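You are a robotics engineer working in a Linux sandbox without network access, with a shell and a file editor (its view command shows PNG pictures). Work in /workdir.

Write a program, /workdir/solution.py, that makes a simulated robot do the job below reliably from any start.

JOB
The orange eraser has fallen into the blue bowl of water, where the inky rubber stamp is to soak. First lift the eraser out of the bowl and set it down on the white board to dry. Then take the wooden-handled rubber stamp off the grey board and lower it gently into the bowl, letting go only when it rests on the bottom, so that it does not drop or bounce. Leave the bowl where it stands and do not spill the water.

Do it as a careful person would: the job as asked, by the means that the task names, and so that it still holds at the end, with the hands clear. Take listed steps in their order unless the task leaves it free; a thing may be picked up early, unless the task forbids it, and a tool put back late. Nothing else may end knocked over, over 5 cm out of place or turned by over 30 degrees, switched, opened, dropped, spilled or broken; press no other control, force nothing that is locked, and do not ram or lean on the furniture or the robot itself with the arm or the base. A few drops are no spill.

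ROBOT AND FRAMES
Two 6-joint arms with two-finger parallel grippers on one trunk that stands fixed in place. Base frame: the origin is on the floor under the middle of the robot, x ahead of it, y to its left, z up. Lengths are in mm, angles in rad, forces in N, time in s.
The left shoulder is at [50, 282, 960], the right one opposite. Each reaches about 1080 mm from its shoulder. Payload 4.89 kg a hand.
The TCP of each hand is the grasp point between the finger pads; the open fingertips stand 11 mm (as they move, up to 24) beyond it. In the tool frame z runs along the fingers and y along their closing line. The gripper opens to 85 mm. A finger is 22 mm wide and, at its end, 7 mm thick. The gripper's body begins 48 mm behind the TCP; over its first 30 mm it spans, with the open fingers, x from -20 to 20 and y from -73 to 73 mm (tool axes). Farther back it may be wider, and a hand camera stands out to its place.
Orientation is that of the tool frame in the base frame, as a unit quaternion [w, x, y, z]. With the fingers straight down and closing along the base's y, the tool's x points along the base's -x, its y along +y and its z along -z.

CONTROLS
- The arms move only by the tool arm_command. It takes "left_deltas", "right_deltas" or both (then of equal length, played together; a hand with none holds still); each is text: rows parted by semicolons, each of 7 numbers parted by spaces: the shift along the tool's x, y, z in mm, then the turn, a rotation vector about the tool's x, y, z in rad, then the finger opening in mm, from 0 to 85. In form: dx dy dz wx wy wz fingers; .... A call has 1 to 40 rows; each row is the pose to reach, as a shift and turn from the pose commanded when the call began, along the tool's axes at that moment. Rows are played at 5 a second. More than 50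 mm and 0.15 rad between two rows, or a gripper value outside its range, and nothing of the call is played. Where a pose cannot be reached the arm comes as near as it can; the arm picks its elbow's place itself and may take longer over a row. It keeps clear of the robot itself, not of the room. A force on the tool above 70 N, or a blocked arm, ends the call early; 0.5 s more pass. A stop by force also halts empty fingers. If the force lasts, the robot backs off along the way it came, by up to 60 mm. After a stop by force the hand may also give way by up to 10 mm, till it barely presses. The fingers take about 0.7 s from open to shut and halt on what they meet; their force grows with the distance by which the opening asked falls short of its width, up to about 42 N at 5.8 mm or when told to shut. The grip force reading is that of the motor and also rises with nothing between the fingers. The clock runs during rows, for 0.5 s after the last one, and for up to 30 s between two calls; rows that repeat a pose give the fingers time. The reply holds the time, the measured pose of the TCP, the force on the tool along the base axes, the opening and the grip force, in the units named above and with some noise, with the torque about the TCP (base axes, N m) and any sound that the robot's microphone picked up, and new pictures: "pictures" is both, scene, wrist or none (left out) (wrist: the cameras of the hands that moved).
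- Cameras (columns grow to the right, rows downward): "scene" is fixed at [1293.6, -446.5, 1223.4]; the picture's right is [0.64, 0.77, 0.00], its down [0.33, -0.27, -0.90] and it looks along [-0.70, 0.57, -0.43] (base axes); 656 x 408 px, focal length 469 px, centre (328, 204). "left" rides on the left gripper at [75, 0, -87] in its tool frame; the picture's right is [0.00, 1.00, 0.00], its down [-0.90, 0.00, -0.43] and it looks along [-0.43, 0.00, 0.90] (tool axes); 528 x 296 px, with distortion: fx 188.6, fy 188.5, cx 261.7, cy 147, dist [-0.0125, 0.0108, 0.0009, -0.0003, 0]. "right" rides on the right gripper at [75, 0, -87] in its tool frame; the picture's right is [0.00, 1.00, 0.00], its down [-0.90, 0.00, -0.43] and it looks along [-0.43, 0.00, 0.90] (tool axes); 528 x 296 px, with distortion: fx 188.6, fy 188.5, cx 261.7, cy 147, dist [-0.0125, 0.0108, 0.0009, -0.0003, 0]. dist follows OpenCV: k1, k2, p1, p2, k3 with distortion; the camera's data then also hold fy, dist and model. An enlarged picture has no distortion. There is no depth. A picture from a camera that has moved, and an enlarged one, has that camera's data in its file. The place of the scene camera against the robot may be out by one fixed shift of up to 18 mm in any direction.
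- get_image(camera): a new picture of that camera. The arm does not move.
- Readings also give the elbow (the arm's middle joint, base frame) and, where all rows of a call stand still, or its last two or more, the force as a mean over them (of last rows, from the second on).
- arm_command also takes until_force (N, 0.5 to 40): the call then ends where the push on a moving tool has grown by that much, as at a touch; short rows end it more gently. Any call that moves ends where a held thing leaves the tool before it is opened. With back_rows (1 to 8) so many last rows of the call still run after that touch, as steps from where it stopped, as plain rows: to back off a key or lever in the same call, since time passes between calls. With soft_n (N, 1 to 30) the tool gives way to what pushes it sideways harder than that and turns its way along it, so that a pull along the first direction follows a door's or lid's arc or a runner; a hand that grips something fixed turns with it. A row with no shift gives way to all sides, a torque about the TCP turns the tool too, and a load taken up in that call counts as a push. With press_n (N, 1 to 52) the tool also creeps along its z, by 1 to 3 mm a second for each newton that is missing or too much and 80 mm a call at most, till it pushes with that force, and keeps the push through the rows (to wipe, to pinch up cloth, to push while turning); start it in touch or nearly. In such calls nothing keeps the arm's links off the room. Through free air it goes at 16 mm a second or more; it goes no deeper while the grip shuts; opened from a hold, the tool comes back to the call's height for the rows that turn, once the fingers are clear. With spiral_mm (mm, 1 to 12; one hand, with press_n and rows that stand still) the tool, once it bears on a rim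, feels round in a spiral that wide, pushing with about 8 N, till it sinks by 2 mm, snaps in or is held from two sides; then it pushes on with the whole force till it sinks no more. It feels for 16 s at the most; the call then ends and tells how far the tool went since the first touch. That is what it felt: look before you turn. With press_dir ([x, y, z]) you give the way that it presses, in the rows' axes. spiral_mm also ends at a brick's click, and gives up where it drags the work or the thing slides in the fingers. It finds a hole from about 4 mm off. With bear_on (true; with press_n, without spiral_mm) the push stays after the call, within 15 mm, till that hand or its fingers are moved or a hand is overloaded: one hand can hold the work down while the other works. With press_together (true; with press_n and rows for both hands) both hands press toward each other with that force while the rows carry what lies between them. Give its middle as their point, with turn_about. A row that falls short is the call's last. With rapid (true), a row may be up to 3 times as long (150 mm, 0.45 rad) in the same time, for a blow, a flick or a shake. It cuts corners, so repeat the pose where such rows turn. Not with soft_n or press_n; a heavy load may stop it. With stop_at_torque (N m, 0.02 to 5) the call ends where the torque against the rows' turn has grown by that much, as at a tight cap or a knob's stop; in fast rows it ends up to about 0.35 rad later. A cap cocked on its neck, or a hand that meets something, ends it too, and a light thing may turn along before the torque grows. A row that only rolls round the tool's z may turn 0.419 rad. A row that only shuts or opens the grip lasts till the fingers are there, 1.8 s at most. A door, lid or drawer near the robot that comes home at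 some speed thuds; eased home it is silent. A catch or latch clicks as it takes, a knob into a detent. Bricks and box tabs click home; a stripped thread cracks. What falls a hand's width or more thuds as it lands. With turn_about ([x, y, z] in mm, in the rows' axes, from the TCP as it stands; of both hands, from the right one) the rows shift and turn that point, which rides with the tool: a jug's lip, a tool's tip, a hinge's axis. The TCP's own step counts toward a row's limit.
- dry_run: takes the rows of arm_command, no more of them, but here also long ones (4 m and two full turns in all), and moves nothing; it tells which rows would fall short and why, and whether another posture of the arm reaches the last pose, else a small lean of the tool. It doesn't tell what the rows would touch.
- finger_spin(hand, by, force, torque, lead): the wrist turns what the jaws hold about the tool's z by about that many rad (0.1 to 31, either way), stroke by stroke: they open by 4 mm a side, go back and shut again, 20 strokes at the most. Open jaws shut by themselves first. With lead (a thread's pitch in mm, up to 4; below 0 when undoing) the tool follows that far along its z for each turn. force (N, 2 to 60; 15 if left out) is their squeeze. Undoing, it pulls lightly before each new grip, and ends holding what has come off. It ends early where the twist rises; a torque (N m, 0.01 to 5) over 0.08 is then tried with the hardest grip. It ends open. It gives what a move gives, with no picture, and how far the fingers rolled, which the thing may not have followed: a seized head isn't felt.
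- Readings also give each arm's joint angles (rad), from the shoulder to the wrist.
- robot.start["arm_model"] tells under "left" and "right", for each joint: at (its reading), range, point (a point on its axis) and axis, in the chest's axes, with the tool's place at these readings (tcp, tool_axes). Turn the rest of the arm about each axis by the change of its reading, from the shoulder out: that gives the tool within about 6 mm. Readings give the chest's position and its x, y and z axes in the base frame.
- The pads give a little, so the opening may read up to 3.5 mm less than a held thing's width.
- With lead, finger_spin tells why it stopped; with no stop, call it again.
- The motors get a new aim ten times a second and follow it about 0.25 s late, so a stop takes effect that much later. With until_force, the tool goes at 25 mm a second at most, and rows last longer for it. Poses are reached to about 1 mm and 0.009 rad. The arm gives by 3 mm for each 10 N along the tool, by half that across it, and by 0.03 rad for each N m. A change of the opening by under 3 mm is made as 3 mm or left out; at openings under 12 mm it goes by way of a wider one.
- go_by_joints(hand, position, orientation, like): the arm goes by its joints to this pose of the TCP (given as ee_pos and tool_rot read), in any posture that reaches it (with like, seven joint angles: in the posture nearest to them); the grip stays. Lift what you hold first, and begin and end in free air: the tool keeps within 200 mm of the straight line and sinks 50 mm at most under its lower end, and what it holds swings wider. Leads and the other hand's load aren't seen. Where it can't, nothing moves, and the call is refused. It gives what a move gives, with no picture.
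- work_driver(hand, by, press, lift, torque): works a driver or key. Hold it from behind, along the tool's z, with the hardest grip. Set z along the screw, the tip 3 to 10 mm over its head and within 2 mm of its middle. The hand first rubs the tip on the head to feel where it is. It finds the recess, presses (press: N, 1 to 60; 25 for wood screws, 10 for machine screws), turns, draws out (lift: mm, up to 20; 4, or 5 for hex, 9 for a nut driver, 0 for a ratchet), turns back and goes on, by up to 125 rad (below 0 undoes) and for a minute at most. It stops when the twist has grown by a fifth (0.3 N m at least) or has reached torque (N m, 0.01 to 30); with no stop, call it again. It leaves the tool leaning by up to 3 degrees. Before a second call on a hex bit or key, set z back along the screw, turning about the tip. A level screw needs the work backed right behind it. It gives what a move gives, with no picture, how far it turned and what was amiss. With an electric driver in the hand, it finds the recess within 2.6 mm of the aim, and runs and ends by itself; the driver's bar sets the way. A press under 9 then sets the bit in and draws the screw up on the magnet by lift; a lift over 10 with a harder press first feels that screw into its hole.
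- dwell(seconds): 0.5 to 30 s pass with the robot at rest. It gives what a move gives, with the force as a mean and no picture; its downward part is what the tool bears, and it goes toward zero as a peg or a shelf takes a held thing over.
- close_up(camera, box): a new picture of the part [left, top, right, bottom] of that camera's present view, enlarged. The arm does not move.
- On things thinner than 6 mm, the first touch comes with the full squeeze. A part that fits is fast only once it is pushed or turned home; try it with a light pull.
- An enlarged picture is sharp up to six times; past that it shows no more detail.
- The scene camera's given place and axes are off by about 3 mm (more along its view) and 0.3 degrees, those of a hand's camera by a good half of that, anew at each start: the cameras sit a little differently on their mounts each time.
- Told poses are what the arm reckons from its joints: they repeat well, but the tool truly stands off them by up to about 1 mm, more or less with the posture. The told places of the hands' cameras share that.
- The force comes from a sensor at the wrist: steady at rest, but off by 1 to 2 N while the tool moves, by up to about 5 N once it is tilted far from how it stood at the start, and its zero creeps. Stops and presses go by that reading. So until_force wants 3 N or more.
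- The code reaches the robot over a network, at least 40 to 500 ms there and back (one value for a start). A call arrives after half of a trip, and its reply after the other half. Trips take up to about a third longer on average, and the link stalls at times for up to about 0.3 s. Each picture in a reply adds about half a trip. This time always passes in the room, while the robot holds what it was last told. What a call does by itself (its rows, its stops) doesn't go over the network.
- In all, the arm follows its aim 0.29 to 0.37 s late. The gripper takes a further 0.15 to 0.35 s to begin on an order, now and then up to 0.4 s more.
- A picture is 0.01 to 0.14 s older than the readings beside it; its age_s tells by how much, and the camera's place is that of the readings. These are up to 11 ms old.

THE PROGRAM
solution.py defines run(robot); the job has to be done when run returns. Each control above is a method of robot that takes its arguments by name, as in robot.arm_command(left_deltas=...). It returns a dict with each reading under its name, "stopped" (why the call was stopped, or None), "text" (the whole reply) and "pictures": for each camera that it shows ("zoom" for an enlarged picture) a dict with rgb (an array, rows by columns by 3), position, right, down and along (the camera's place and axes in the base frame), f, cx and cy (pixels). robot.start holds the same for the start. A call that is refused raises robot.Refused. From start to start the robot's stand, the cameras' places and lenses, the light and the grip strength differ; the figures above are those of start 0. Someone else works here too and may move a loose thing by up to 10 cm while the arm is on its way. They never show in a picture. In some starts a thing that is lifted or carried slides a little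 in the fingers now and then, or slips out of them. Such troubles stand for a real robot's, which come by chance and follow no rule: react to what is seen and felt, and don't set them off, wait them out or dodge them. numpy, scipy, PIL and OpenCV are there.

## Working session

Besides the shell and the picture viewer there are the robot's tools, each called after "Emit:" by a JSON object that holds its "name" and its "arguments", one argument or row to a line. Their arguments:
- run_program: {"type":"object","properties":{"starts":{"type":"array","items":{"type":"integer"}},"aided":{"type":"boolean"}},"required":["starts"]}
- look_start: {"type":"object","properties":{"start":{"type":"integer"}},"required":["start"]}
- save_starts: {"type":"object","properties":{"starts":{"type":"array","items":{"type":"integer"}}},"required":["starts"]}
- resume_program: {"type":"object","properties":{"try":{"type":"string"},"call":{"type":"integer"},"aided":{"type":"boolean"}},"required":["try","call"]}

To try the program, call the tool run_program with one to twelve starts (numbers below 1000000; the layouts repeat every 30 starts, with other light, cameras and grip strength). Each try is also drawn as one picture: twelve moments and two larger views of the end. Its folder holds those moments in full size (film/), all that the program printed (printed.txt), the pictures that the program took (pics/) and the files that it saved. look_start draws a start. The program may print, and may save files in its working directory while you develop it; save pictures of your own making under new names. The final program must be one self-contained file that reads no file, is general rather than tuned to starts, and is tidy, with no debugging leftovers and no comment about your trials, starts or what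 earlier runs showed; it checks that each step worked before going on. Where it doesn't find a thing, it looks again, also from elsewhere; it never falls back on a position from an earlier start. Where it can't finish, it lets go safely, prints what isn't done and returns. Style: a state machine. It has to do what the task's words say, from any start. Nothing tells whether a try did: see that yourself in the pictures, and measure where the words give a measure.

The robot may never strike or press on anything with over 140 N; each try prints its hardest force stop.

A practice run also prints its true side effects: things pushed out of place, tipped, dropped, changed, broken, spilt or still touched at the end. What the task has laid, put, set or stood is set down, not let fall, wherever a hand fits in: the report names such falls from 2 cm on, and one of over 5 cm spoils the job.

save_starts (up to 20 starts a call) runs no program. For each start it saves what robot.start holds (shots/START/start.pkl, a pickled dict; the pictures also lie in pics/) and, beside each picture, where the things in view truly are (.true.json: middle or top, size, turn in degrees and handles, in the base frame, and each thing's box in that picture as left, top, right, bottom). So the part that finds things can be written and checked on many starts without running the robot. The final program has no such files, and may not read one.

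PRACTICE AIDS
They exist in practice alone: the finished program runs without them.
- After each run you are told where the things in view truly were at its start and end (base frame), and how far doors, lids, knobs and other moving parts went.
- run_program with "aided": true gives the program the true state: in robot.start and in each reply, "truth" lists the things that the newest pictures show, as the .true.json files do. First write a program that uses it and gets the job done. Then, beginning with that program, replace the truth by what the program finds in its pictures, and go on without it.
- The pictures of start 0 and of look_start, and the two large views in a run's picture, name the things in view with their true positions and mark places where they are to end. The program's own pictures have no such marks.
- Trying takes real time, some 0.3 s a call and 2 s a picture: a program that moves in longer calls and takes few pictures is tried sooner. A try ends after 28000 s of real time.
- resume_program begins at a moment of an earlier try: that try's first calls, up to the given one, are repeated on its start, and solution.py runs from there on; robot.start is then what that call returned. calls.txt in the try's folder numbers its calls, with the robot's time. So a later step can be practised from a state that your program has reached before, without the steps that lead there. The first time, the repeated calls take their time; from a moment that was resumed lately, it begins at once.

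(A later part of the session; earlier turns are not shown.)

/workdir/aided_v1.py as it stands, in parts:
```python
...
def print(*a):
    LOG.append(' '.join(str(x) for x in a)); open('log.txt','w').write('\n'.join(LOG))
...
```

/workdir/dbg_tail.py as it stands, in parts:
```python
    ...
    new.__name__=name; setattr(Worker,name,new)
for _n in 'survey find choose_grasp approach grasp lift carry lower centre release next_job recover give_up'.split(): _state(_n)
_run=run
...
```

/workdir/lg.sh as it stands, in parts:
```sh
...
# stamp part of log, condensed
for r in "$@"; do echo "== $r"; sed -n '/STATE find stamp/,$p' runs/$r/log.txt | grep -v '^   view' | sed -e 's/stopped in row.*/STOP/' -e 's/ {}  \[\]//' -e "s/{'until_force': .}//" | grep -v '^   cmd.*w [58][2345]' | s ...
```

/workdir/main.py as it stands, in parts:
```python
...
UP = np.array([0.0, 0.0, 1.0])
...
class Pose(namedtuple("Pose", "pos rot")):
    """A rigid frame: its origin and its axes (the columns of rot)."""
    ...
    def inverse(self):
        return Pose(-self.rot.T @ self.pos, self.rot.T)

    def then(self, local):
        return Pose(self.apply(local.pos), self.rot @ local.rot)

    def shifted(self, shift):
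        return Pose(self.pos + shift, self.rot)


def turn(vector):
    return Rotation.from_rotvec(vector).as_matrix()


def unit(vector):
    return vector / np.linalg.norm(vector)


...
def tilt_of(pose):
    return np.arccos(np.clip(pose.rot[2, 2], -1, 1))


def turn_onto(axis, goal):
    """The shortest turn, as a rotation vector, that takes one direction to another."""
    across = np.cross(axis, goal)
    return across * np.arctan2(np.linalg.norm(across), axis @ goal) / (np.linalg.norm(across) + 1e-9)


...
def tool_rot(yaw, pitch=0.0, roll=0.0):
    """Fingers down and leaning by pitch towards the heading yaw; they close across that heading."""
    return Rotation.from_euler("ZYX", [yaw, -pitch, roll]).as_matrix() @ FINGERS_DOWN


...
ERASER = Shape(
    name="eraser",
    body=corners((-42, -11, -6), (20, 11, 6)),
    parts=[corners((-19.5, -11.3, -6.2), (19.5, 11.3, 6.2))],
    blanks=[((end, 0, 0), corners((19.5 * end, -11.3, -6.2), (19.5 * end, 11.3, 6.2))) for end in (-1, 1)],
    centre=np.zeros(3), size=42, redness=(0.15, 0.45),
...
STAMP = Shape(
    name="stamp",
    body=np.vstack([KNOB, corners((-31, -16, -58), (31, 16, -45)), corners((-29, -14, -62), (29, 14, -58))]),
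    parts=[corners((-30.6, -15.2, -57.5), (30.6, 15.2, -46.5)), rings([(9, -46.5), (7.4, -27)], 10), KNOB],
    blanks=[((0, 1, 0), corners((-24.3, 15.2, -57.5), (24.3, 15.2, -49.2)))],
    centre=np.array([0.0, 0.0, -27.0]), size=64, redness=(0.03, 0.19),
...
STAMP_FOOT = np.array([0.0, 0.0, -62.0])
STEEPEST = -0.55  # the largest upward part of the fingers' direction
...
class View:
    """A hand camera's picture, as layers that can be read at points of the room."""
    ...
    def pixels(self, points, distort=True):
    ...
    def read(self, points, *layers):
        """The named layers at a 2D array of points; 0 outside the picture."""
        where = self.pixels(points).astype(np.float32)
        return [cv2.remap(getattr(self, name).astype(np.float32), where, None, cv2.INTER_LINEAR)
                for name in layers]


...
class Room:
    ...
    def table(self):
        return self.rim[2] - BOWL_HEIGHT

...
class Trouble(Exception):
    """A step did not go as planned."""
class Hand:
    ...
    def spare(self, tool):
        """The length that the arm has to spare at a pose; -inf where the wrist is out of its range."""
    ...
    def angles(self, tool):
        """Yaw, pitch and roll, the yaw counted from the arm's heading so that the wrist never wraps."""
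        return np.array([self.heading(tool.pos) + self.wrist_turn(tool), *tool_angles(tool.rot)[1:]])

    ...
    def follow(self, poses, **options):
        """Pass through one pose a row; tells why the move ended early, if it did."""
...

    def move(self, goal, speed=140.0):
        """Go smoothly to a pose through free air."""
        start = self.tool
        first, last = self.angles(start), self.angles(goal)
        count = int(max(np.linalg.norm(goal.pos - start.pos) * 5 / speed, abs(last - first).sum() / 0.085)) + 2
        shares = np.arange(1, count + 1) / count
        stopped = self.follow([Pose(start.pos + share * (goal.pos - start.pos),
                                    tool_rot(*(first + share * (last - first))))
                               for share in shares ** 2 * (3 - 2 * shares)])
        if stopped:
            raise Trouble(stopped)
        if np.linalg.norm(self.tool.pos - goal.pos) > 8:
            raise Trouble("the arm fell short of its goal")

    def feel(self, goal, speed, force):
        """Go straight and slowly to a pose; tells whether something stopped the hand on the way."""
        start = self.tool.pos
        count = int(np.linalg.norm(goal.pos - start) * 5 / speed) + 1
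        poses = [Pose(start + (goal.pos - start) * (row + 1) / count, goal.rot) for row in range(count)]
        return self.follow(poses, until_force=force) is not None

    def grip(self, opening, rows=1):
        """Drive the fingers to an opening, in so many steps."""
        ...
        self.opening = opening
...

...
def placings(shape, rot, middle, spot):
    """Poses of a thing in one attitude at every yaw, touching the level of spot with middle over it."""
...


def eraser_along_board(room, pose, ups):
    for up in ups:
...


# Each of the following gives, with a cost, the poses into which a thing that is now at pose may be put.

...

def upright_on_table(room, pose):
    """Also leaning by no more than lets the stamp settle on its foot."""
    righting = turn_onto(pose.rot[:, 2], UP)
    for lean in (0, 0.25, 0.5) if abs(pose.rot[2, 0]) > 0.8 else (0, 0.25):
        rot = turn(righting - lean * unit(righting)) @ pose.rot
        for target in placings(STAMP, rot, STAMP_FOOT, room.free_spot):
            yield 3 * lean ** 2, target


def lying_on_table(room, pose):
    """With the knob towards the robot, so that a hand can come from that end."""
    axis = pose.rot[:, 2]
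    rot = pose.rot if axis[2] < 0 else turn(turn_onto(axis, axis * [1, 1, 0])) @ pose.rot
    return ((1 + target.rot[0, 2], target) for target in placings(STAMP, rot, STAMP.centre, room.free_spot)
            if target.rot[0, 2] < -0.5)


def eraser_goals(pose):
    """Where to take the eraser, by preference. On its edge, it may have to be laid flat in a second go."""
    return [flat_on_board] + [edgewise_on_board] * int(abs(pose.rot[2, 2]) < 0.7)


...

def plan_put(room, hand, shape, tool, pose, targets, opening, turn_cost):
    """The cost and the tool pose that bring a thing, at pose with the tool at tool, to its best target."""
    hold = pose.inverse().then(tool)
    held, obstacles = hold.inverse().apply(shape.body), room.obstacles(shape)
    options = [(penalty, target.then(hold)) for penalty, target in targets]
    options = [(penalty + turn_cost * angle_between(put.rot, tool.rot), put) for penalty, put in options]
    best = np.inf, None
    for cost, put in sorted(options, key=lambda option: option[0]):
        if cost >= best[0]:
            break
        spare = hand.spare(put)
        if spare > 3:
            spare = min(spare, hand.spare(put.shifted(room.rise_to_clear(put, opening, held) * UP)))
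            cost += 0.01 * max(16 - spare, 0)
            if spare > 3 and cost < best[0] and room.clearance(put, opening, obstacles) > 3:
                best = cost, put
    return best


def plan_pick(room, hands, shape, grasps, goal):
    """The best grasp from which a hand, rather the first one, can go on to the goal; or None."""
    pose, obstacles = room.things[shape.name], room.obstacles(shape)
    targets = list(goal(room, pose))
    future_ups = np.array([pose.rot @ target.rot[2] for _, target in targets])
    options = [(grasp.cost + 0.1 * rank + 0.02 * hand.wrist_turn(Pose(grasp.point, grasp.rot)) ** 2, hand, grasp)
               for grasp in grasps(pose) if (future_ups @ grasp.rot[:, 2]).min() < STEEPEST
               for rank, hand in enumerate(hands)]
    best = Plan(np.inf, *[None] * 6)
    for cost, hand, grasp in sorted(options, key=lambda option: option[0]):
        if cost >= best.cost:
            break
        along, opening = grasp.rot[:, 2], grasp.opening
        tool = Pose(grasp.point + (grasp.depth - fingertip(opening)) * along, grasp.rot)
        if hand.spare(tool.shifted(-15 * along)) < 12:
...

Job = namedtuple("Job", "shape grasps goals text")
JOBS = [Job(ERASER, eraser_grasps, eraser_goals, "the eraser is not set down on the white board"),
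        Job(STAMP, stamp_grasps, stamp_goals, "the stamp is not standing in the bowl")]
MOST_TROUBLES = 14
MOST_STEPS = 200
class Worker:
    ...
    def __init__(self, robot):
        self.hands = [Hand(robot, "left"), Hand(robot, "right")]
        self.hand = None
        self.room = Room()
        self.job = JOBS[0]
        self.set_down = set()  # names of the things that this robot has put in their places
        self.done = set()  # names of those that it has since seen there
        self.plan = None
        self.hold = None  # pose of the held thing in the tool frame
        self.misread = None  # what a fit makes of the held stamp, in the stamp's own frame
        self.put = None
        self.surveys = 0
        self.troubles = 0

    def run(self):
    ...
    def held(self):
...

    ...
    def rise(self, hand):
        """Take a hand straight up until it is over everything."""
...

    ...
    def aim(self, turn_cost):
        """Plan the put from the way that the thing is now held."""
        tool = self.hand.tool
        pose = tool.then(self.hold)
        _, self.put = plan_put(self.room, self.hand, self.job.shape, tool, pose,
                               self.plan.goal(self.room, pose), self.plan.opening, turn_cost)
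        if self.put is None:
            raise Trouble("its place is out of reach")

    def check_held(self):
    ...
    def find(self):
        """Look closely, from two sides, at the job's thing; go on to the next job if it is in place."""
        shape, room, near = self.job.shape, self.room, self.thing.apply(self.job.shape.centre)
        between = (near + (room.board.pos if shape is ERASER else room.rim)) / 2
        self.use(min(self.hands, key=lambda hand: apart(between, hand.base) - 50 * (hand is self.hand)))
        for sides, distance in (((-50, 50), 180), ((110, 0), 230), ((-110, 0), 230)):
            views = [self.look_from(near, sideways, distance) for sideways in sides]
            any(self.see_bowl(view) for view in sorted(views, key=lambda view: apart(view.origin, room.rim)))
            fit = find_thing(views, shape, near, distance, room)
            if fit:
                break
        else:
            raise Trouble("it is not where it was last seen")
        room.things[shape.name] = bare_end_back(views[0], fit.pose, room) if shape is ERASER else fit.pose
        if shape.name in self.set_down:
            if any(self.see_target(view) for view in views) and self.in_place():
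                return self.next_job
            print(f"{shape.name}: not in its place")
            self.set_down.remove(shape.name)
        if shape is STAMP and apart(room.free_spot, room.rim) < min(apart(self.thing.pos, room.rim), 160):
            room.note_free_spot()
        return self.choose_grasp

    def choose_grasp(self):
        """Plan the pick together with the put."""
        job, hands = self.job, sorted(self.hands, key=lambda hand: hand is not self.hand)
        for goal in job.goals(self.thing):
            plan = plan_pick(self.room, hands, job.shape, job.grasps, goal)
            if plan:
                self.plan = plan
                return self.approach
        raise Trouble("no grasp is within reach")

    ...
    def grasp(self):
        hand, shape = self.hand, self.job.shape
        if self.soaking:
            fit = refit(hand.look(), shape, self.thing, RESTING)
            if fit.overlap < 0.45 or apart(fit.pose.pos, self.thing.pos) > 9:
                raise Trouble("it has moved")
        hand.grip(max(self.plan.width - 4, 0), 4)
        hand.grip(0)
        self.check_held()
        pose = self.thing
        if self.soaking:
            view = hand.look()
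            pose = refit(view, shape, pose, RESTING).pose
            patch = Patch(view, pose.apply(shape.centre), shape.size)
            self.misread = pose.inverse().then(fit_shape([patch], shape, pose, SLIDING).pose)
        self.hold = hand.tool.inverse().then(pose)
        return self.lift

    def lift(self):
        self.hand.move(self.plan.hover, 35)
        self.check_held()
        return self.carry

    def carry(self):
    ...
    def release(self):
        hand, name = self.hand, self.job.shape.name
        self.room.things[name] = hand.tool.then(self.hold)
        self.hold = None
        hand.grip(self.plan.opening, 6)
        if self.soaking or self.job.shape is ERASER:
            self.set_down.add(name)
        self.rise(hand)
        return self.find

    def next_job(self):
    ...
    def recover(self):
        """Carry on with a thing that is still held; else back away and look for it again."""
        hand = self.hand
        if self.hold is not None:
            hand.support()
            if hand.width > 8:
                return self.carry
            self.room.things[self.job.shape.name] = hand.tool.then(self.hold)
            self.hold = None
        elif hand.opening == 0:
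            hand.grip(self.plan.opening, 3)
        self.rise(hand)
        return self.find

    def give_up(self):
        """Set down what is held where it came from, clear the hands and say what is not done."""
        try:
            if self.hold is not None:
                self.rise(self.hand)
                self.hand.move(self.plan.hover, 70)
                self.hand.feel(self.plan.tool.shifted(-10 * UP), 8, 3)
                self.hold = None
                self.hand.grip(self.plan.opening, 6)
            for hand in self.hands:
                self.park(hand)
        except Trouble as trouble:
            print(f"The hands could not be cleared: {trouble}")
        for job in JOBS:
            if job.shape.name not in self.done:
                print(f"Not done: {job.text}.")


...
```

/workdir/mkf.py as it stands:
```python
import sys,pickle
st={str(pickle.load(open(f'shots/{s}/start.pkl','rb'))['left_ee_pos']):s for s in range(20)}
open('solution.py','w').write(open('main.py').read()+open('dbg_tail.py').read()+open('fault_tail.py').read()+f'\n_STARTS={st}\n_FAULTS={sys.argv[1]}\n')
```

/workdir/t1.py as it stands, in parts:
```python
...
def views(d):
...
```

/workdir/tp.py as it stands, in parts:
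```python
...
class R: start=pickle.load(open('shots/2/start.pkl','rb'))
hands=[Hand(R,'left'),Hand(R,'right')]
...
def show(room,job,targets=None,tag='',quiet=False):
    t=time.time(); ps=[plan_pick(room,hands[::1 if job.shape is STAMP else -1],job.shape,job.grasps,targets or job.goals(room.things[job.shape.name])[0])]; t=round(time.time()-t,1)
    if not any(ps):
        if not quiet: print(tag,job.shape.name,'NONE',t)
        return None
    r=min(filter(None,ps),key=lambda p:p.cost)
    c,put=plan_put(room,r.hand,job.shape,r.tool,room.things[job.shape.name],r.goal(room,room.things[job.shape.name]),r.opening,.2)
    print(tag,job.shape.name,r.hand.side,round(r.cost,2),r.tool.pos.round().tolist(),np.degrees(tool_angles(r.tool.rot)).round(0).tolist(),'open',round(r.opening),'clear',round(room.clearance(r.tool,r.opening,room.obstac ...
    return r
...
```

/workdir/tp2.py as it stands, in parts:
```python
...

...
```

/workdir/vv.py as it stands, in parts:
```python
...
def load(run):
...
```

```bash
cd /workdir && f(){ grep -v '^   view\|blob' runs/$1/log.txt | sed -e 's/stopped in row.*/STOP/' -e 's/ {}  \[\]//' -e "s/{'until_force': .}//" | cut -c1-170; }; echo == 9; f 015_start9 | sed -n '/STATE grasp stamp/,$p' | head -30; echo == 8;  f 015_start8 | sed -n '/STATE approach/,/STATE carry/p' | head -26
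```

```text
== 9
STATE grasp stamp
   refit stamp 5.0 [845.9, 170.9, 821.8] [90.2, -0.0, 0.2] 0.93 from [846.2, 171.0, 821.9] [91.2, 0.0, 0.3]
   cmd 100.2 left 4 [846.7, 171.3, 820.4] [-20.0, 6.0, -0.0] F [-0.2, -0.6, 0.7] w 30.8
   cmd 101.7 left 1 [846.7, 171.3, 820.4] [-20.0, 6.0, -0.0] F [0.1, -0.3, 0.7] w 30.8
   refit stamp 5.0 [845.5, 171.4, 821.8] [90.0, -0.0, 0.2] 0.96 from [846.2, 171.0, 821.9] [91.2, 0.0, 0.3]
FAULT ('slide', 'stamp', [0, 0, 4], 0.15)
   cmd 104.7 left 2 [846.7, 171.3, 820.3] [-20.0, 6.0, -0.0] F [-0.1, -0.6, 0.5] w 39.4
   cmd 106.3 left 3 [846.2, 171.3, 824.9] [-20.0, -3.0, 0.0] F [0.4, -0.1, 0.2] w 39.4
   cmd 108.2 left 3 [846.2, 171.2, 824.9] [-20.0, -3.0, 0.0] F [0.3, -0.3, 0.3] w 31.2
   cmd 110.0 left 1 [846.2, 171.3, 825.0] [-20.0, -3.0, 0.0] F [0.5, 0.0, -0.1] w 31.2
STATE lift stamp
   cmd 113.6 left 13 [847.4, 170.7, 903.5] [-20.0, 6.0, -0.0] F [-0.1, -0.4, -0.8] w 31.2
STATE carry stamp
   cmd 118.0 left 17 [849.4, -47.3, 903.0] [-20.0, 6.0, -0.0] F [0.0, 0.2, -0.4] w 31.2
      TRUE rubber stamp ([851.0, -50.0, 878.0], -90.0, 8)
   held [848.0, -47.1, 900.8] [89.8, 3.1, -7.3] in tool [1.5, -0.3, 2.0]
   bowl [847.02, -49.07, 825.93] 0.0
TROUBLE its place is out of reach
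STATE recover stamp
   support -0.2 [-0.16, 0.1, -0.42] 31.2
STATE carry stamp
   cmd 121.3 left 2 [849.8, -47.2, 909.9] [-20.0, 6.0, -0.0] F [0.0, -0.3, -0.6] w 31.2
TROUBLE its place is out of reach
STATE recover stamp
   support -0.7 [0.16, -0.34, -0.59] 31.2
STATE carry stamp
TROUBLE its place is out of reach
STATE recover stamp
   support -0.6 [0.16, -0.34, -0.59] 31.2
STATE carry stamp
== 8
STATE approach eraser
   cmd 23.6 right 17 [846.3, -2.5, 867.3] [90.0, -0.0, 0.0] F [0.1, -0.5, 0.2] w 38.1
   refit eraser 5.0 [846.7, 9.6, 774.4] [89.4, 0.0, 0.0] 0.89 from [846.3, 8.9, 774.4] [90.2, 0.0, 0.0]
   cmd 27.9 right 17 [846.0, -2.3, 799.7] [90.0, -0.0, 0.0] F [-0.1, 0.1, 0.5] w 38.1   []
   cmd 31.3 right 20 [846.6, -2.1, 790.5] [90.0, 0.0, -0.0] F [0.0, 0.1, 1.0] w 38.1  STOP
   cmd 32.5 right 2 [846.3, -2.0, 792.5] [90.0, -0.0, -0.0] F [0.2, -0.3, 0.1] w 38.1
STATE grasp eraser
   cmd 34.4 right 4 [846.3, -2.0, 792.7] [90.0, -0.0, -0.0] F [0.2, -0.2, 0.1] w 22.1
   cmd 36.0 right 1 [846.3, -2.0, 792.7] [90.0, -0.0, -0.0] F [0.1, -0.2, 0.1] w 22.1
FAULT ('slide', 'eraser', [8, 0, 0], 0)
   cmd 37.8 right 2 [846.4, -2.0, 792.8] [90.0, -0.0, -0.0] F [0.2, -0.1, 0.1] w 30.1
   cmd 39.3 right 4 [854.3, -2.0, 792.6] [90.0, -0.0, -0.0] F [-2.4, -0.5, -0.2] w 30.4
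   cmd 41.1 right 3 [854.2, -1.9, 792.8] [90.0, 0.0, -0.0] F [-0.6, 0.3, -0.4] w 22.1
   cmd 42.7 right 1 [854.2, -1.9, 792.8] [90.0, 0.0, -0.0] F [-0.4, -0.1, -0.3] w 22.1
STATE lift eraser
   cmd 45.8 right 12 [846.3, -1.7, 865.5] [90.0, 0.0, -0.0] F [0.4, -0.4, -0.8] w 22.1
STATE carry eraser
STATE approach stamp
   cmd 89.3 left 4 [846.7, 219.2, 907.5] [-0.0, 3.0, 0.0] F [-0.2, 0.2, -0.3] w 53.1
   refit stamp 5.0 [847.0, 219.3, 825.6] [90.2, 0.1, 0.2] 0.94 from [846.8, 219.3, 825.6] [89.3, 0.1, 0.2]
   cmd 94.0 left 19 [847.0, 219.0, 834.1] [0.0, 3.0, 0.0] F [-0.3, 0.2, -0.4] w 53.1   []
   cmd 96.2 left 7 [847.0, 219.0, 824.3] [0.0, 3.0, -0.0] F [0.5, 1.4, -0.6] w 53.1   []
STATE grasp stamp
   refit stamp 5.0 [846.0, 219.3, 825.4] [90.3, 0.0, 0.1] 0.93 from [847.0, 219.3, 825.6] [90.2, 0.1, 0.2]
   cmd 99.8 left 4 [847.0, 219.0, 824.4] [0.0, 3.0, -0.0] F [0.4, 0.9, 0.0] w 31.2
   cmd 101.4 left 1 [847.0, 219.0, 824.4] [0.0, 3.0, -0.0] F [0.4, 1.3, -0.3] w 31.2
```

```bash
cd /workdir && ls runs/015_start3; grep -n '' runs/015_start3/calls.txt | sed -n '52,62p' | cut -c1-260; grep -v '^   view\|blob' runs/015_start2/log.txt | sed -e 's/stopped in row.*/STOP/' -e 's/ {}  \[\]//' -e "s/{'until_force': .}//" | cut -c1-150 | sed -n '/FAULT/,$p' | grep -B7 -A3 'TROUBLE the\|plan'
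```

```text
calls.txt
film
film.png
log.txt
pics
printed.txt
solution.py
views.pkl
52:52 120.9 s arm_command
53:53 121.1 s get_image
54:54 126.1 s arm_command
55:55 129.4 s arm_command
56:56 129.7 s get_image
57:57 131.9 s arm_command
58:58 132.1 s get_image
59:59 138.5 s arm_command
60:60 142.0 s arm_command
61:61 142.3 s get_image
62:62 144.4 s arm_command
STATE find stamp
   cmd 109.2 left 11 [907.8, 260.4, 957.8] [-5.0, 6.0, 0.0] F [0.3, 0.0, 0.4] w 0.0
      TRUE rubber stamp ([820.0, 215.0, 776.0], -115.0, 91)
   cmd 111.0 left 5 [897.9, 161.5, 956.2] [-5.0, 6.0, -0.0] F [0.7, -0.3, 0.5] w 0.0
   bowl [892.97, -0.19, 828.1] 0.0
   thing stamp [799.3, 224.0, 778.1] [64.6, 0.0, -89.6] 0.82 0.7
STATE choose_grasp stamp
   plan ('left', 1.602, [791.3, 227.8, 789.7], [-25.0, 37.0, 0.0], 53, 'upright_on_table') 0.2
STATE approach stamp
   cmd 115.2 left 12 [792.2, 228.5, 873.6] [-26.0, 37.0, 0.0] F [1.5, -0.9, 1.4] w 53.1
   refit stamp 5.0 [796.4, 225.1, 778.1] [64.9, -0.0, -89.7] 0.9 from [799.3, 224.0, 778.1] [64.6, 0.0, -89.6]
--
   cmd 151.2 left 2 [885.9, 206.0, 833.0] [-106.0, -53.0, -0.0] F [0.6, -0.5, 0.9] w 30.7
   support 1.1 [0.38, -0.64, 1.0] 30.7
STATE release stamp
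   cmd 154.9 left 6 [885.9, 206.1, 831.9] [-106.0, -53.0, -0.0] F [-0.2, -0.6, -1.4] w 53.8
   cmd 156.8 left 6 [885.6, 206.0, 876.2] [-106.0, -53.0, -0.0] F [0.3, -0.2, -2.3] w 53.8
STATE find stamp
   cmd 159.7 left 34 [886.7, 219.5, 891.8] [-86.0, -41.0, 0.0] F [0.7, 0.2, -2.5] w 53.8
TROUBLE the arm fell short of its goal
STATE survey stamp
   cmd 166.4 left 30 [669.9, 289.4, 1060.6] [0.0, 14.0, 0.0] F [1.2, 0.3, 0.2] w 85.1
      TRUE rubber stamp ([890.0, 220.0, 801.0], 163.0, 0)
--
STATE find stamp
   cmd 177.6 right 12 [550.0, -350.0, 1100.4] [0.0, -0.0, 0.0] F [-0.4, 0.8, 0.2] w 84.8
   cmd 180.3 left 10 [897.1, 266.5, 956.0] [-5.0, 6.0, -0.0] F [0.2, -0.2, 0.9] w 85.1
   cmd 182.2 left 5 [888.9, 166.8, 957.7] [-5.0, 6.0, -0.0] F [0.3, -0.3, -0.1] w 85.1
   bowl [892.64, 0.37, 827.94] 0.0
   thing stamp [887.7, 218.7, 823.9] [-16.8, 0.2, -0.1] 0.94 0.2
STATE choose_grasp stamp
   plan ('left', 0.082, [888.0, 218.7, 822.6], [0.0, 11.0, 0.0], 53, 'upright_in_bowl') 0.8
STATE approach stamp
   cmd 185.0 left 4 [888.4, 219.7, 905.6] [-0.0, 11.0, 0.0] F [0.5, -0.3, 0.3] w 53.1
   refit stamp 5.0 [888.4, 219.1, 824.0] [-15.8, 0.2, -0.1] 0.95 from [887.7, 218.7, 823.9] [-16.8, 0.2, -0.1]
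```

```bash
cd /workdir && cat main.py > solution.py && cat >> solution.py <<'EOF'

def run(robot):
    print(robot.start['text'][:900]); print(list(robot.start))
    class H(Hand):
        def __init__(s,robot,side):
            s.robot,s.side,s.reply=robot,side,robot.start; s.opening=40.; s.base=np.array([50,282,960.]); s.side_offset=SO
    h=H(robot,'left')
    try: h.move(Pose(np.array([848.2,-26.8,905.]),tool_rot(np.radians(84),np.radians(-17))))
    except Trouble as e: print(e)
    print(h.reply['text']); print(h.reply['stopped'])
EOF
python3 - <<'EOF'
from tp import *
h=hands[0]; print(h.base,h.side_offset,h.arm_length,h.wrist_length,h.tool_length)
open('solution.py','a').write(f'SO={h.side_offset}\n')
for j,r in zip(R.start['arm_model']['left']['at'],R.start['arm_model']['left']['range']): print(j,r)
print({k:np.round(v,2).tolist() for k,v in R.start['arm_model']['left'].items()})
EOF
```

```text
[ 59.9 420.  960.1] -134.02326000000002 816.9949228667961 100.00500000000001 242.05250000000012
0.17034 [-2.96706, 2.96706]
0.01117 [-1.65806, 1.95477]
0.0 [0.0, 0.0]
1.72683 [0.03491, 2.86234]
1.73748 [-1.15192, 4.76475]
1.57062 [-2.96706, 2.96706]
0.16947 [-3.05433, 3.05433]Traceback (most recent call last):
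  File "<stdin>", line 5, in <module>
    return _wrapfunc(a, 'round', decimals=decimals, out=out)
    return _wrapit(obj, method, *args, **kwds)
    result = getattr(arr, method)(*args, **kwds)
numpy._core._exceptions._UFuncOutputCastingError: Cannot cast ufunc 'multiply' output from dtype('float64') to dtype('bool') with casting rule 'same_kind'
```

Emit:
{"name": "resume_program", "arguments": {
  "try": "015_start3",
  "call": 53
}}

```text
start 3: the program ran to its end; ended at 125 s after 1 calls; force stops 0; side effects: none; picture: runs/016_start3/film.png
truly, at the start (base frame, mm): white mount board top [845.0, -200.0, 762.0], turned -90.0 degrees; rubber stamp middle [845.0, 220.0, 801.0], turned -90.0 degrees; bowl of water middle [845.0, 0.0, 794.0], turned -90.0 degrees
truly, at the end (base frame, mm): eraser middle [846.0, -202.0, 768.0], turned -90.0 degrees; white mount board top [845.0, -200.0, 762.0], turned -90.0 degrees; rubber stamp middle [846.0, -37.0, 815.0], turned -91.0 degrees; bowl of water middle [845.0, 0.0, 794.0], turned -90.0 degrees; white mount board middle [845.0, -200.0, 761.0], turned -90.0 degrees; grey mount board middle [845.0, 220.0, 761.0], turned -90.0 degrees; cap of the green marker middle [1026.0, 209.0, 790.0], turned -179.0 degrees; cap of the blue marker middle [1044.0, 210.0, 790.0], turned 0.0 degrees; cap of the orange marker middle [1062.0, 210.0, 790.0], turned 1.0 degrees; blue paper tape middle [865.0, -350.0, 767.0], turned -90.0 degrees; tuck flap of the marker box middle [1110.0, 162.0, 788.0], turned to 94.0 degrees (shut 0.0, open 90.0); painted red card middle [1150.0, 82.0, 782.0], its own corners [[1078.0, 181.0, 781.0], [1080.0, -19.0, 781.0], [1222.0, -18.0, 781.0], [1220.0,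 182.0, 781.0]], 100% lying open; cap of the purple marker middle [1082.0, 210.0, 790.0], turned -179.0 degrees; old phone book middle [1155.0, -145.0, 770.0], turned -90.0 degrees; quilt page of the glue book middle [1157.0, 87.0, 781.0], turned to -0.0 degrees (shut 0.0, open 180.0); second page of the glue book middle [1157.0, 87.0, 780.0], turned to -0.0 degrees (shut 0.0, open 180.0)
truly, parts that move: tuck flap of the marker box turns from 0 (shut) to 90 (open) degrees: 94 at the start, 94 to 94 on the way, 94 at the end; lid of the marker box turns from 0 (shut) to 180 (open) degrees: 74 at the start, 74 to 74 on the way, 74 at the end; quilt page of the glue book turns from 0 (shut) to 180 (open) degrees: -0 at the start, -0 to -0 on the way, -0 at the end; third page of the glue book turns from 0 (shut) to 180 (open) degrees: -0 at the start, -0 to -0 on the way, -0 at the end; second page of the glue book turns from 0 (shut) to 180 (open) degrees: -0 at the start, -0 to -0 on the way, -0 at the end
taken
['stopped', 'text', 'time', 'left_ee_pos', 'left_tool_rot', 'left_contact_force', 'left_wrist_torque', 'left_grip_width', 'left_gripper_force', 'left_joint angles', 'left_elbow', 'right_ee_pos', 'right_tool_rot', 'right_contact_force', 'right_wrist_torque', 'right_grip_width', 'right_gripper_force', 'right_joint angles', 'right_elbow', 'chest position', 'chest axes', 'taken', 'pictures', 'arm_model']
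the arm fell short of its goal
time: 124.9
left_ee_pos: [834.4, -29.3, 936.0]
left_tool_rot: [-0.008, -0.19, 0.982, -0.004]
left_contact_force: [0.1, 0.2, 0.4]
left_wrist_torque: [-0.02, 0.01, 0.02]
left_grip_width: 40.0
left_gripper_force: 0.0
left_joint angles: [0.372, 1.272, 0.0, 0.056, 1.319, 1.555, 0.754]
left_elbow: [436.1, 266.1, 1085.0]
left hand out of reach, approached as far as the arm can: row 13 (row 13: joint 3 at its end (1 is at the shoulder); short by 4.0 mm and 0.105 rad)
right_ee_pos: [550.1, -350.6, 1099.4]
right_tool_rot: [0.002, 0.001, 1.0, 0.0]
right_contact_force: [0.5, 0.4, 0.5]
right_wrist_torque: [-0.04, 0.06, 0.0]
right_grip_width: 37.5
right_gripper_force: 0.1
right_joint angles: [-0.134, -0.033, 0.0, 1.716, 1.686, 1.569, -0.133]
right_elbow: [47.1, -411.1, 1385.0]
left joints allow a turn about the tool's z of: [3.665, -2.269]
chest position: [-0.0, -0.2, 960.0]
chest axes: [[1.0, 0.0, -0.0001], [0.0, 1.0, 0.0], [0.0001, 0.0, 1.0]]
None
```

```bash
cd /workdir && python3 - <<'EOF'
s=open('main.py').read()
def rep(a,b,n=1):
    global s
    assert s.count(a)==n,(a,s.count(a))
    s=s.replace(a,b)
rep('''    def move(self, goal, speed=140.0):
        """Go smoothly to a pose through free air."""
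        start = self.tool
        first, last = self.angles(start), self.angles(goal)
        count = int(max(np.linalg.norm(goal.pos - start.pos) * 5 / speed, abs(last - first).sum() / 0.085)) + 2
        shares = np.arange(1, count + 1) / count
        stopped = self.follow([Pose(start.pos + share * (goal.pos - start.pos),
                                    tool_rot(*(first + share * (last - first))))
                               for share in shares ** 2 * (3 - 2 * shares)])
''','''    def drawn_in(self, tool, least):
        """The pose drawn level towards the shoulder until the arm has about this length to spare."""
        lack = least - self.spare(tool)
        return tool.shifted(1.1 * lack * unit((self.base - tool.pos) * [1, 1, 0])) if 0 < lack < np.inf else tool

    def move(self, goal, speed=140.0):
        """Go smoothly to a pose through free air, keeping within reach on the way."""
        start = self.tool
        first, last = self.angles(start), self.angles(goal)
        least = min(self.spare(start), self.spare(goal), 10)
        count = int(max(np.linalg.norm(goal.pos - start.pos) * 5 / speed, abs(last - first).sum() / 0.085)) + 2
        shares = np.arange(1, count + 1) / count
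        path = [Pose(start.pos + share * (goal.pos - start.pos), tool_rot(*(first + share * (last - first))))
                for share in shares ** 2 * (3 - 2 * shares)]
        stopped = self.follow([self.drawn_in(pose, least) for pose in path])
''')
a=s.index('# Each of the following gives'); b=s.index('def upright_on_table')
s=s[:a]+'''# The goals. Each gives, with a cost, the poses into which a thing that is now at pose may be put.

def flat_on_board(room, pose):
    return eraser_along_board(room, pose, [up for up in (pose.rot[:, 2], -pose.rot[:, 2]) if up[2] > -0.5])


def edgewise_on_board(room, pose):
    """For an eraser on its edge that can only be laid flat in a second go."""
    return eraser_along_board(room, pose, [up for up in (pose.rot[:, 1], -pose.rot[:, 1]) if up[2] > 0.7])


def upright_in_bowl(room, pose):
    """Only for a stamp that is about upright: a fallen one is first stood up on the table."""
    if tilt_of(pose) < 0.25:
        upright = turn(turn_onto(pose.rot[:, 2], UP)) @ pose.rot
        for target in placings(STAMP, upright, STAMP_FOOT, room.bowl_floor):
            yield 0.0, target


'''+s[b:]
rep('''    """Also leaning by no more than lets the stamp settle on its foot."""
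    righting = turn_onto(pose.rot[:, 2], UP)
    for lean in (0, 0.25, 0.5) if abs(pose.rot[2, 0]) > 0.8 else (0, 0.25):
        rot = turn(righting - lean * unit(righting)) @ pose.rot
''','''    """Also leaning by no more than lets the stamp settle on its foot."""
    righting = turn_onto(pose.rot[:, 2], UP)
    for lean in (0, 0.25, 0.5) if abs(pose.rot[2, 0]) > 0.8 else (0, 0.25):
        rot = turn(righting * (1 - lean / max(tilt_of(pose), 0.25))) @ pose.rot
''')
rep('''    """With the knob towards the robot, so that a hand can come from that end."""
    axis = pose.rot[:, 2]
    rot = pose.rot if axis[2] < 0 else turn(turn_onto(axis, axis * [1, 1, 0])) @ pose.rot
    return ((1 + target.rot[0, 2], target) for target in placings(STAMP, rot, STAMP.centre, room.free_spot)
            if target.rot[0, 2] < -0.5)
''','''    """For a fallen stamp: with the knob towards the robot, so that a hand can come from that end."""
    axis = pose.rot[:, 2]
    if tilt_of(pose) > 0.5:
        rot = pose.rot if axis[2] < 0 else turn(turn_onto(axis, axis * [1, 1, 0])) @ pose.rot
        for target in placings(STAMP, rot, STAMP.centre, room.free_spot):
            if target.rot[0, 2] < -0.5:
                yield 1 + target.rot[0, 2], target
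''')
a=s.index('def eraser_goals'); b=s.index('def plan_put')
s=s[:a]+s[b:]
rep('''for _, target in targets])
''','''for _, target in targets]).reshape(-1, 3)
''')
rep('''if (future_ups @ grasp.rot[:, 2]).min() < STEEPEST''','''if (future_ups @ grasp.rot[:, 2] < STEEPEST).any()''')
rep('''Job = namedtuple("Job", "shape grasps goals text")
JOBS = [Job(ERASER, eraser_grasps, eraser_goals, "the eraser is not set down on the white board"),
        Job(STAMP, stamp_grasps, stamp_goals, "the stamp is not standing in the bowl")]
''','''# goals: in the order of preference; all but the first are ways to a better grasp.
Job = namedtuple("Job", "shape grasps goals text")
JOBS = [Job(ERASER, eraser_grasps, [flat_on_board, edgewise_on_board],
            "the eraser is not set down on the white board"),
        Job(STAMP, stamp_grasps, [upright_in_bowl, upright_on_table, lying_on_table],
            "the stamp is not standing in the bowl")]
''')
rep('''        """Plan the put from the way that the thing is now held."""
        tool = self.hand.tool
        pose = tool.then(self.hold)
        _, self.put = plan_put(self.room, self.hand, self.job.shape, tool, pose,
                               self.plan.goal(self.room, pose), self.plan.opening, turn_cost)
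        if self.put is None:
            raise Trouble("its place is out of reach")
''','''        """Plan the put from the way that the thing is now held, if need be for a lesser goal."""
        tool, goals = self.hand.tool, self.job.goals
        pose = tool.then(self.hold)
        for goal in goals[goals.index(self.plan.goal):]:
            _, self.put = plan_put(self.room, self.hand, self.job.shape, tool, pose, goal(self.room, pose),
                                   self.plan.opening, turn_cost)
            if self.put is not None:
                self.plan = self.plan._replace(goal=goal)
                return
        raise Trouble("its place is out of reach")
''')
rep('''for goal in job.goals(self.thing):''','''for goal in job.goals:''')
rep('''        self.put = None
        self.surveys = 0
''','''        self.put = None
        self.retries = 0  # with the present hold
        self.surveys = 0
''')
rep('''        self.hold = hand.tool.inverse().then(pose)
        return self.lift
''','''        self.hold, self.retries = hand.tool.inverse().then(pose), 0
        return self.lift
''')
rep('''        if self.soaking or self.job.shape is ERASER:
            self.set_down.add(name)
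        self.rise(hand)
        return self.find
''','''        if self.plan.goal is self.job.goals[0]:
            self.set_down.add(name)
        else:
            self.troubles += 1
        self.rise(hand)
        return self.find

    def put_back(self):
        """Set the held thing down where it was taken from."""
        hand = self.hand
        self.rise(hand)
        hand.move(self.plan.hover, 70)
        hand.feel(self.plan.tool.shifted(-10 * UP), 8, 3)
        self.hold = None
        hand.grip(self.plan.opening, 6)
        self.rise(hand)
        return self.find
''')
rep('''            self.set_down.remove(shape.name)
''','''            self.set_down.remove(shape.name)
            self.troubles += 1
''')
rep('''        """Carry on with a thing that is still held; else back away and look for it again."""''','''        """Try again with a thing that is still held, or put it back; else back away and look for it."""''')
rep('''                return self.carry
            self.room.things''','''                self.retries += 1
                return self.carry if self.retries < 3 else self.put_back
            self.room.things''')
rep('''                self.rise(self.hand)
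                self.hand.move(self.plan.hover, 70)
                self.hand.feel(self.plan.tool.shifted(-10 * UP), 8, 3)
                self.hold = None
                self.hand.grip(self.plan.opening, 6)
''','''                self.put_back()
''')
open('main.py','w').write(s)
d=open('dbg_tail.py').read().replace('release next_job','release put_back next_job')
open('dbg_tail.py','w').write(d)
EOF
sed -i 's/job.goals(room.things\[job.shape.name\])\[0\]/job.goals[0]/' tp.py; python3 tp2.py | cut -c1-130 | head -10; cat vv.py; grep -n 'view' runs/015_start1/log.txt | sed -n '1,40p' | tr '\n' ' '
```

```text
895 side axis -90 stand stamp left 1.83 [895.0, 188.0, 789.0] [-90.0, -26.0, 0.0] open 53 clear 43.9 put [-90.0, 50.0, -0.0] 0.0
895 side axis -0 lay stamp left 2.52 [922.0, 220.0, 788.0] [-0.0, -3.0, -0.0] open 53 clear 69.5 put [-160.0, -3.0, 0.0] 0.3
895 side axis 90 stand stamp left 1.57 [895.0, 256.0, 790.0] [-90.0, 37.0, 0.0] open 53 clear 11.0 put [-100.0, -53.0, 0.0] 0.1
895 side axis 180 stand stamp left 1.61 [859.0, 220.0, 790.0] [-0.0, 37.0, -0.0] open 53 clear 11.0 put [80.0, -53.0, 0.0] 0.1
895 end axis 0 lay stamp left 2.72 [895.0, 220.0, 797.0] [0.0, -9.0, 0.0] open 40 clear 76.3 put [-160.0, -9.0, 0.0] 0.2
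895 end axis 90 stand stamp left 2.3 [895.0, 258.0, 788.0] [90.0, -49.0, 0.0] open 53 clear 34.2 put [80.0, 46.0, -0.0] 0.2
895 end axis 180 stand stamp left 2.64 [859.0, 220.0, 789.0] [-0.0, 40.0, 0.0] open 53 clear 3.8 put [80.0, -54.0, -0.0] 0.4
895 end axis -90 stand stamp left 3.03 [895.0, 188.0, 790.0] [-90.0, -26.0, 0.0] open 53 clear 44.7 put [-90.0, 54.0, 0.0] 0.4
flat eraser right 1.98 [890.0, -201.0, 781.0] [-0.0, 34.0, 0.0] open 76 clear 8.7 put [160.0, -56.0, 0.0] 0.4
edge eraser right 0.18 [894.0, 4.0, 795.0] [90.0, 11.0, -3.0] open 36 clear 6.3 put [90.0, 11.0, -3.0] 0.2
# usage: vv.py run idx... -> montage of views with layers
import sys,pickle,numpy as np,cv2
from PIL import Image
from main import *
def load(run):
    return pickle.load(open(f'runs/{run}/views.pkl','rb'))
def view(v): return View(v[0],Pose(*v[1]),v[2])
if __name__=='__main__':
    V=load(sys.argv[1]); rows=[]
    for i in map(int,sys.argv[2:]):
        w=view(V[i]); rgb=V[i][0]['rgb'].copy()
        cv2.putText(rgb,f'{i} {V[i][3]}',(5,15),0,.5,(255,255,0),1)
        lay=np.dstack([w.coloured,w.pale*0.7,(1-w.seen)*0.5+w.pale*0.5])
        rows.append(np.hstack([rgb,(lay.clip(0,1)*255).astype(np.uint8)]))
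    Image.fromarray(np.vstack(rows)).save('/tmp/vv.png')
7:   view 0 9:   view 1 24:   view 2 26:   view 3 34:   view 4 41:   view 5 63:   view 6 65:   view 7 73:   view 8 87:   view 9 103:   view 10 105:   view 11 114:   view 12 116:   view 13 124:   view 14 129:   view 15 134:   view 16 141:   view 17 148:   view 18 163:   view 19 165:   view 20 174:   view 21 176:   view 22 
```

```bash
cd /workdir && python3 - <<'EOF'
import pickle,numpy as np,cv2
from main import *
out=[]
for run,pt in (('015_start1',[796,-251,768]),('015_start6',[796,-251,768])):
    V=pickle.load(open(f'runs/{run}/views.pkl','rb'))
    pic,tool,w,st=V[-1]
    v=View(pic,Pose(*tool),w); x,y=v.pixels(np.array(pt,float)).astype(int)
    out.append(cv2.resize(pic['rgb'][max(y-35,0):max(y-35,0)+70,x-50:x+50],None,fx=5,fy=5,interpolation=cv2.INTER_CUBIC))
cv2.imwrite('/tmp/e.png',np.hstack(out)[...,::-1])
EOF
```

```text
(no output)
```

View /tmp/e.png

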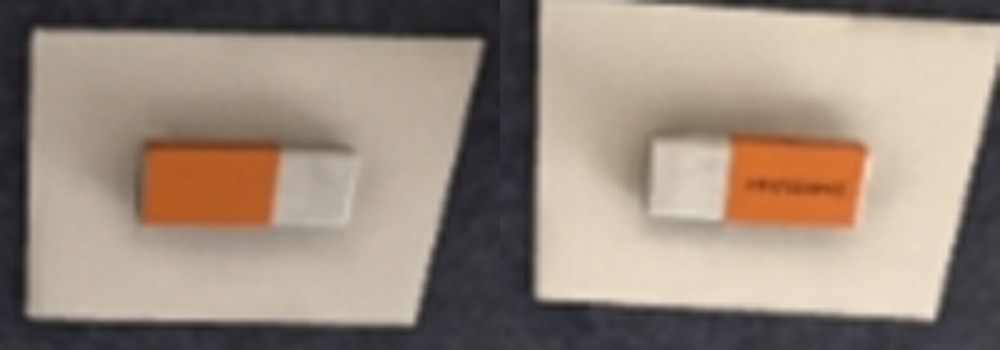

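```bash
cd /workdir && python3 mkf.py "{3:('slip','stamp','carry',0.95),9:('slide','stamp',[0,0,4],0.15),10:('slip','stamp','carry',0.7),11:('slide','stamp',[0,0,2],-0.4),12:('slip','eraser','lift',0.5,[8,10,0],[0,0,0.5]),13:('slip','stamp','lift',0.95,[0,0,0],[0,0.6,0])}" && python3 -c "import solution"
```

```text
(no output)
```

Emit:
{"name": "run_program", "arguments": {
  "starts": [3,9,10,11,12,13],
  "aided": true
}}

```text
start 3: the program ran to its end; ended at 308 s after 127 calls; force stops 0; side effects: grey board got a coat, a mark or a print that wasn't asked; picture: runs/017_start3/film.png
truly, at the start (base frame, mm): white mount board top [845.0, -200.0, 762.0], turned -90.0 degrees; rubber stamp middle [845.0, 220.0, 801.0], turned -90.0 degrees; bowl of water middle [845.0, 0.0, 794.0], turned -90.0 degrees
truly, at the end (base frame, mm): eraser middle [850.0, -203.0, 768.0], turned -90.0 degrees; white mount board top [845.0, -200.0, 762.0], turned -90.0 degrees; rubber stamp middle [846.0, 0.0, 807.0], turned -2.0 degrees; bowl of water middle [845.0, 0.0, 794.0], turned -90.0 degrees
truly, parts that move: tuck flap of the marker box turns from 0 (shut) to 90 (open) degrees: 94 at the start, 94 to 94 on the way, 94 at the end; lid of the marker box turns from 0 (shut) to 180 (open) degrees: 74 at the start, 74 to 74 on the way, 74 at the end; quilt page of the glue book turns from 0 (shut) to 180 (open) degrees: -0 at the start, -0 to -0 on the way, -0 at the end; second page of the glue book turns from 0 (shut) to 180 (open) degrees: -0 at the start, -0 to -0 on the way, -0 at the end; third page of the glue book turns from 0 (shut) to 180 (open) degrees: -0 at the start, -0 to -0 on the way, -0 at the end
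FAULT ('slip', 'stamp', 'carry', 0.95)
stamp, carry: injected slip
Done: the eraser lies on the white board and the stamp stands in the bowl.

start 9: the program ran to its end; ended at 217 s after 96 calls; force stops 0; side effects: none; picture: runs/017_start9/film.png
truly, at the start (base frame, mm): white mount board top [845.0, -250.0, 762.0], turned -90.0 degrees; rubber stamp middle [845.0, 170.0, 801.0], turned -90.0 degrees; bowl of water middle [845.0, -50.0, 794.0], turned -90.0 degrees; white mount board middle [845.0, -250.0, 761.0], turned -90.0 degrees; blue paper tape middle [865.0, -400.0, 767.0], turned -90.0 degrees
truly, at the end (base frame, mm): eraser middle [845.0, -251.0, 768.0], turned -90.0 degrees; white mount board top [846.0, -250.0, 762.0], turned -90.0 degrees; rubber stamp middle [845.0, -50.0, 807.0], turned -89.0 degrees; bowl of water middle [845.0, -50.0, 794.0], turned -90.0 degrees
truly, parts that move: tuck flap of the marker box turns from 0 (shut) to 90 (open) degrees: 94 at the start, 94 to 94 on the way, 94 at the end; lid of the marker box turns from 0 (shut) to 180 (open) degrees: 74 at the start, 74 to 74 on the way, 74 at the end; quilt page of the glue book turns from 0 (shut) to 180 (open) degrees: -0 at the start, -0 to -0 on the way, -0 at the end; second page of the glue book turns from 0 (shut) to 180 (open) degrees: -0 at the start, -0 to -0 on the way, -0 at the end; third page of the glue book turns from 0 (shut) to 180 (open) degrees: -0 at the start, -0 to -0 on the way, -0 at the end
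FAULT ('slide', 'stamp', [0, 0, 4], 0.15)
stamp: it has slid in the fingers
Done: the eraser lies on the white board and the stamp stands in the bowl.

start 10: the program ran to its end; ended at 144 s after 71 calls; force stops 0; side effects: none; picture: runs/017_start10/film.png
truly, at the start (base frame, mm): white mount board top [845.0, -150.0, 762.0], turned -90.0 degrees; rubber stamp middle [845.0, 270.0, 801.0], turned -90.0 degrees; bowl of water middle [845.0, 50.0, 794.0], turned -90.0 degrees
truly, at the end (base frame, mm): eraser middle [850.0, -152.0, 768.0], turned -90.0 degrees; white mount board top [845.0, -150.0, 762.0], turned -90.0 degrees; rubber stamp middle [846.0, 50.0, 807.0], turned -90.0 degrees; bowl of water middle [845.0, 50.0, 794.0], turned -90.0 degrees
truly, parts that move: tuck flap of the marker box turns from 0 (shut) to 90 (open) degrees: 94 at the start, 94 to 94 on the way, 94 at the end; lid of the marker box turns from 0 (shut) to 180 (open) degrees: 74 at the start, 74 to 74 on the way, 74 at the end; quilt page of the glue book turns from 0 (shut) to 180 (open) degrees: -0 at the start, -0 to -0 on the way, -0 at the end; second page of the glue book turns from 0 (shut) to 180 (open) degrees: -0 at the start, -0 to -0 on the way, -0 at the end; third page of the glue book turns from 0 (shut) to 180 (open) degrees: -0 at the start, -0 to -0 on the way, -0 at the end
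FAULT ('slip', 'stamp', 'carry', 0.7)
stamp, carry: injected slip
stamp: it has slid in the fingers
Done: the eraser lies on the white board and the stamp stands in the bowl.

start 11: the program ran to its end; ended at 192 s after 96 calls; force stops 0; side effects: none; picture: runs/017_start11/film.png
truly, at the start (base frame, mm): white mount board top [795.0, -250.0, 762.0], turned -90.0 degrees; rubber stamp middle [795.0, 170.0, 801.0], turned -90.0 degrees; bowl of water middle [795.0, -50.0, 794.0], turned -90.0 degrees; grey mount board middle [795.0, 170.0, 761.0], turned -90.0 degrees; white mount board middle [795.0, -250.0, 761.0], turned -90.0 degrees; blue paper tape middle [815.0, -400.0, 767.0], turned -90.0 degrees
truly, at the end (base frame, mm): eraser middle [797.0, -251.0, 768.0], turned -90.0 degrees; white mount board top [795.0, -250.0, 762.0], turned -90.0 degrees; rubber stamp middle [795.0, -50.0, 807.0], turned -90.0 degrees; bowl of water middle [795.0, -50.0, 794.0], turned -90.0 degrees; blue paper tape middle [815.0, -400.0, 767.0], turned -90.0 degrees; white mount board middle [795.0, -250.0, 761.0], turned -90.0 degrees
truly, parts that move: tuck flap of the marker box turns from 0 (shut) to 90 (open) degrees: 94 at the start, 94 to 94 on the way, 94 at the end; lid of the marker box turns from 0 (shut) to 180 (open) degrees: 74 at the start, 74 to 74 on the way, 74 at the end; quilt page of the glue book turns from 0 (shut) to 180 (open) degrees: -0 at the start, -0 to -0 on the way, -0 at the end; second page of the glue book turns from 0 (shut) to 180 (open) degrees: -0 at the start, -0 to -0 on the way, -0 at the end; third page of the glue book turns from 0 (shut) to 180 (open) degrees: -0 at the start, -0 to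 -0 on the way, -0 at the end
FAULT ('slide', 'stamp', [0, 0, 2], -0.4)
stamp: it has slid in the fingers
Done: the eraser lies on the white board and the stamp stands in the bowl.

start 12: the program ran to its end; ended at 147 s after 71 calls; force stops 0; side effects: none; picture: runs/017_start12/film.png
truly, at the start (base frame, mm): white mount board top [895.0, -200.0, 762.0], turned -90.0 degrees; rubber stamp middle [895.0, 220.0, 801.0], turned -90.0 degrees; bowl of water middle [895.0, 0.0, 794.0], turned -90.0 degrees
truly, at the end (base frame, mm): eraser middle [898.0, -202.0, 768.0], turned -93.0 degrees; white mount board top [895.0, -200.0, 762.0], turned -90.0 degrees; rubber stamp middle [895.0, 0.0, 807.0], turned -91.0 degrees; bowl of water middle [895.0, 0.0, 794.0], turned -90.0 degrees
truly, parts that move: tuck flap of the marker box turns from 0 (shut) to 90 (open) degrees: 94 at the start, 94 to 94 on the way, 94 at the end; lid of the marker box turns from 0 (shut) to 180 (open) degrees: 74 at the start, 74 to 74 on the way, 74 at the end; quilt page of the glue book turns from 0 (shut) to 180 (open) degrees: -0 at the start, -0 to -0 on the way, -0 at the end; second page of the glue book turns from 0 (shut) to 180 (open) degrees: -0 at the start, -0 to -0 on the way, -0 at the end; third page of the glue book turns from 0 (shut) to 180 (open) degrees: -0 at the start, -0 to -0 on the way, -0 at the end
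FAULT ('slip', 'eraser', 'lift', 0.5, [8, 10, 0], [0, 0, 0.5])
eraser, lift: the arm fell short of its goal
eraser, carry: the arm fell short of its goal
Done: the eraser lies on the white board and the stamp stands in the bowl.

start 13: the program ran to its end; ended at 191 s after 94 calls; force stops 0; side effects: none; picture: runs/017_start13/film.png
truly, at the start (base frame, mm): white mount board top [845.0, -200.0, 762.0], turned -90.0 degrees; rubber stamp middle [845.0, 220.0, 801.0], turned -90.0 degrees; bowl of water middle [845.0, 0.0, 794.0], turned -90.0 degrees; grey mount board middle [845.0, 220.0, 761.0], turned -90.0 degrees; blue paper tape middle [865.0, -350.0, 767.0], turned -90.0 degrees; green marker middle [1025.0, 260.0, 789.0], turned -179.0 degrees
truly, at the end (base frame, mm): eraser middle [844.0, -201.0, 768.0], turned -90.0 degrees; white mount board top [845.0, -200.0, 762.0], turned -90.0 degrees; rubber stamp middle [845.0, 1.0, 807.0], turned -90.0 degrees; bowl of water middle [845.0, 0.0, 794.0], turned -90.0 degrees
truly, parts that move: tuck flap of the marker box turns from 0 (shut) to 90 (open) degrees: 94 at the start, 94 to 94 on the way, 94 at the end; lid of the marker box turns from 0 (shut) to 180 (open) degrees: 74 at the start, 74 to 74 on the way, 74 at the end; quilt page of the glue book turns from 0 (shut) to 180 (open) degrees: -0 at the start, -0 to -0 on the way, -0 at the end; second page of the glue book turns from 0 (shut) to 180 (open) degrees: -0 at the start, -0 to -0 on the way, -0 at the end; third page of the glue book turns from 0 (shut) to 180 (open) degrees: -0 at the start, -0 to -0 on the way, -0 at the end
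FAULT ('slip', 'stamp', 'lift', 0.95, [0, 0, 0], [0, 0.6, 0])
stamp, lift: the arm fell short of its goal
stamp, carry: the arm fell short of its goal
Done: the eraser lies on the white board and the stamp stands in the bowl.
```

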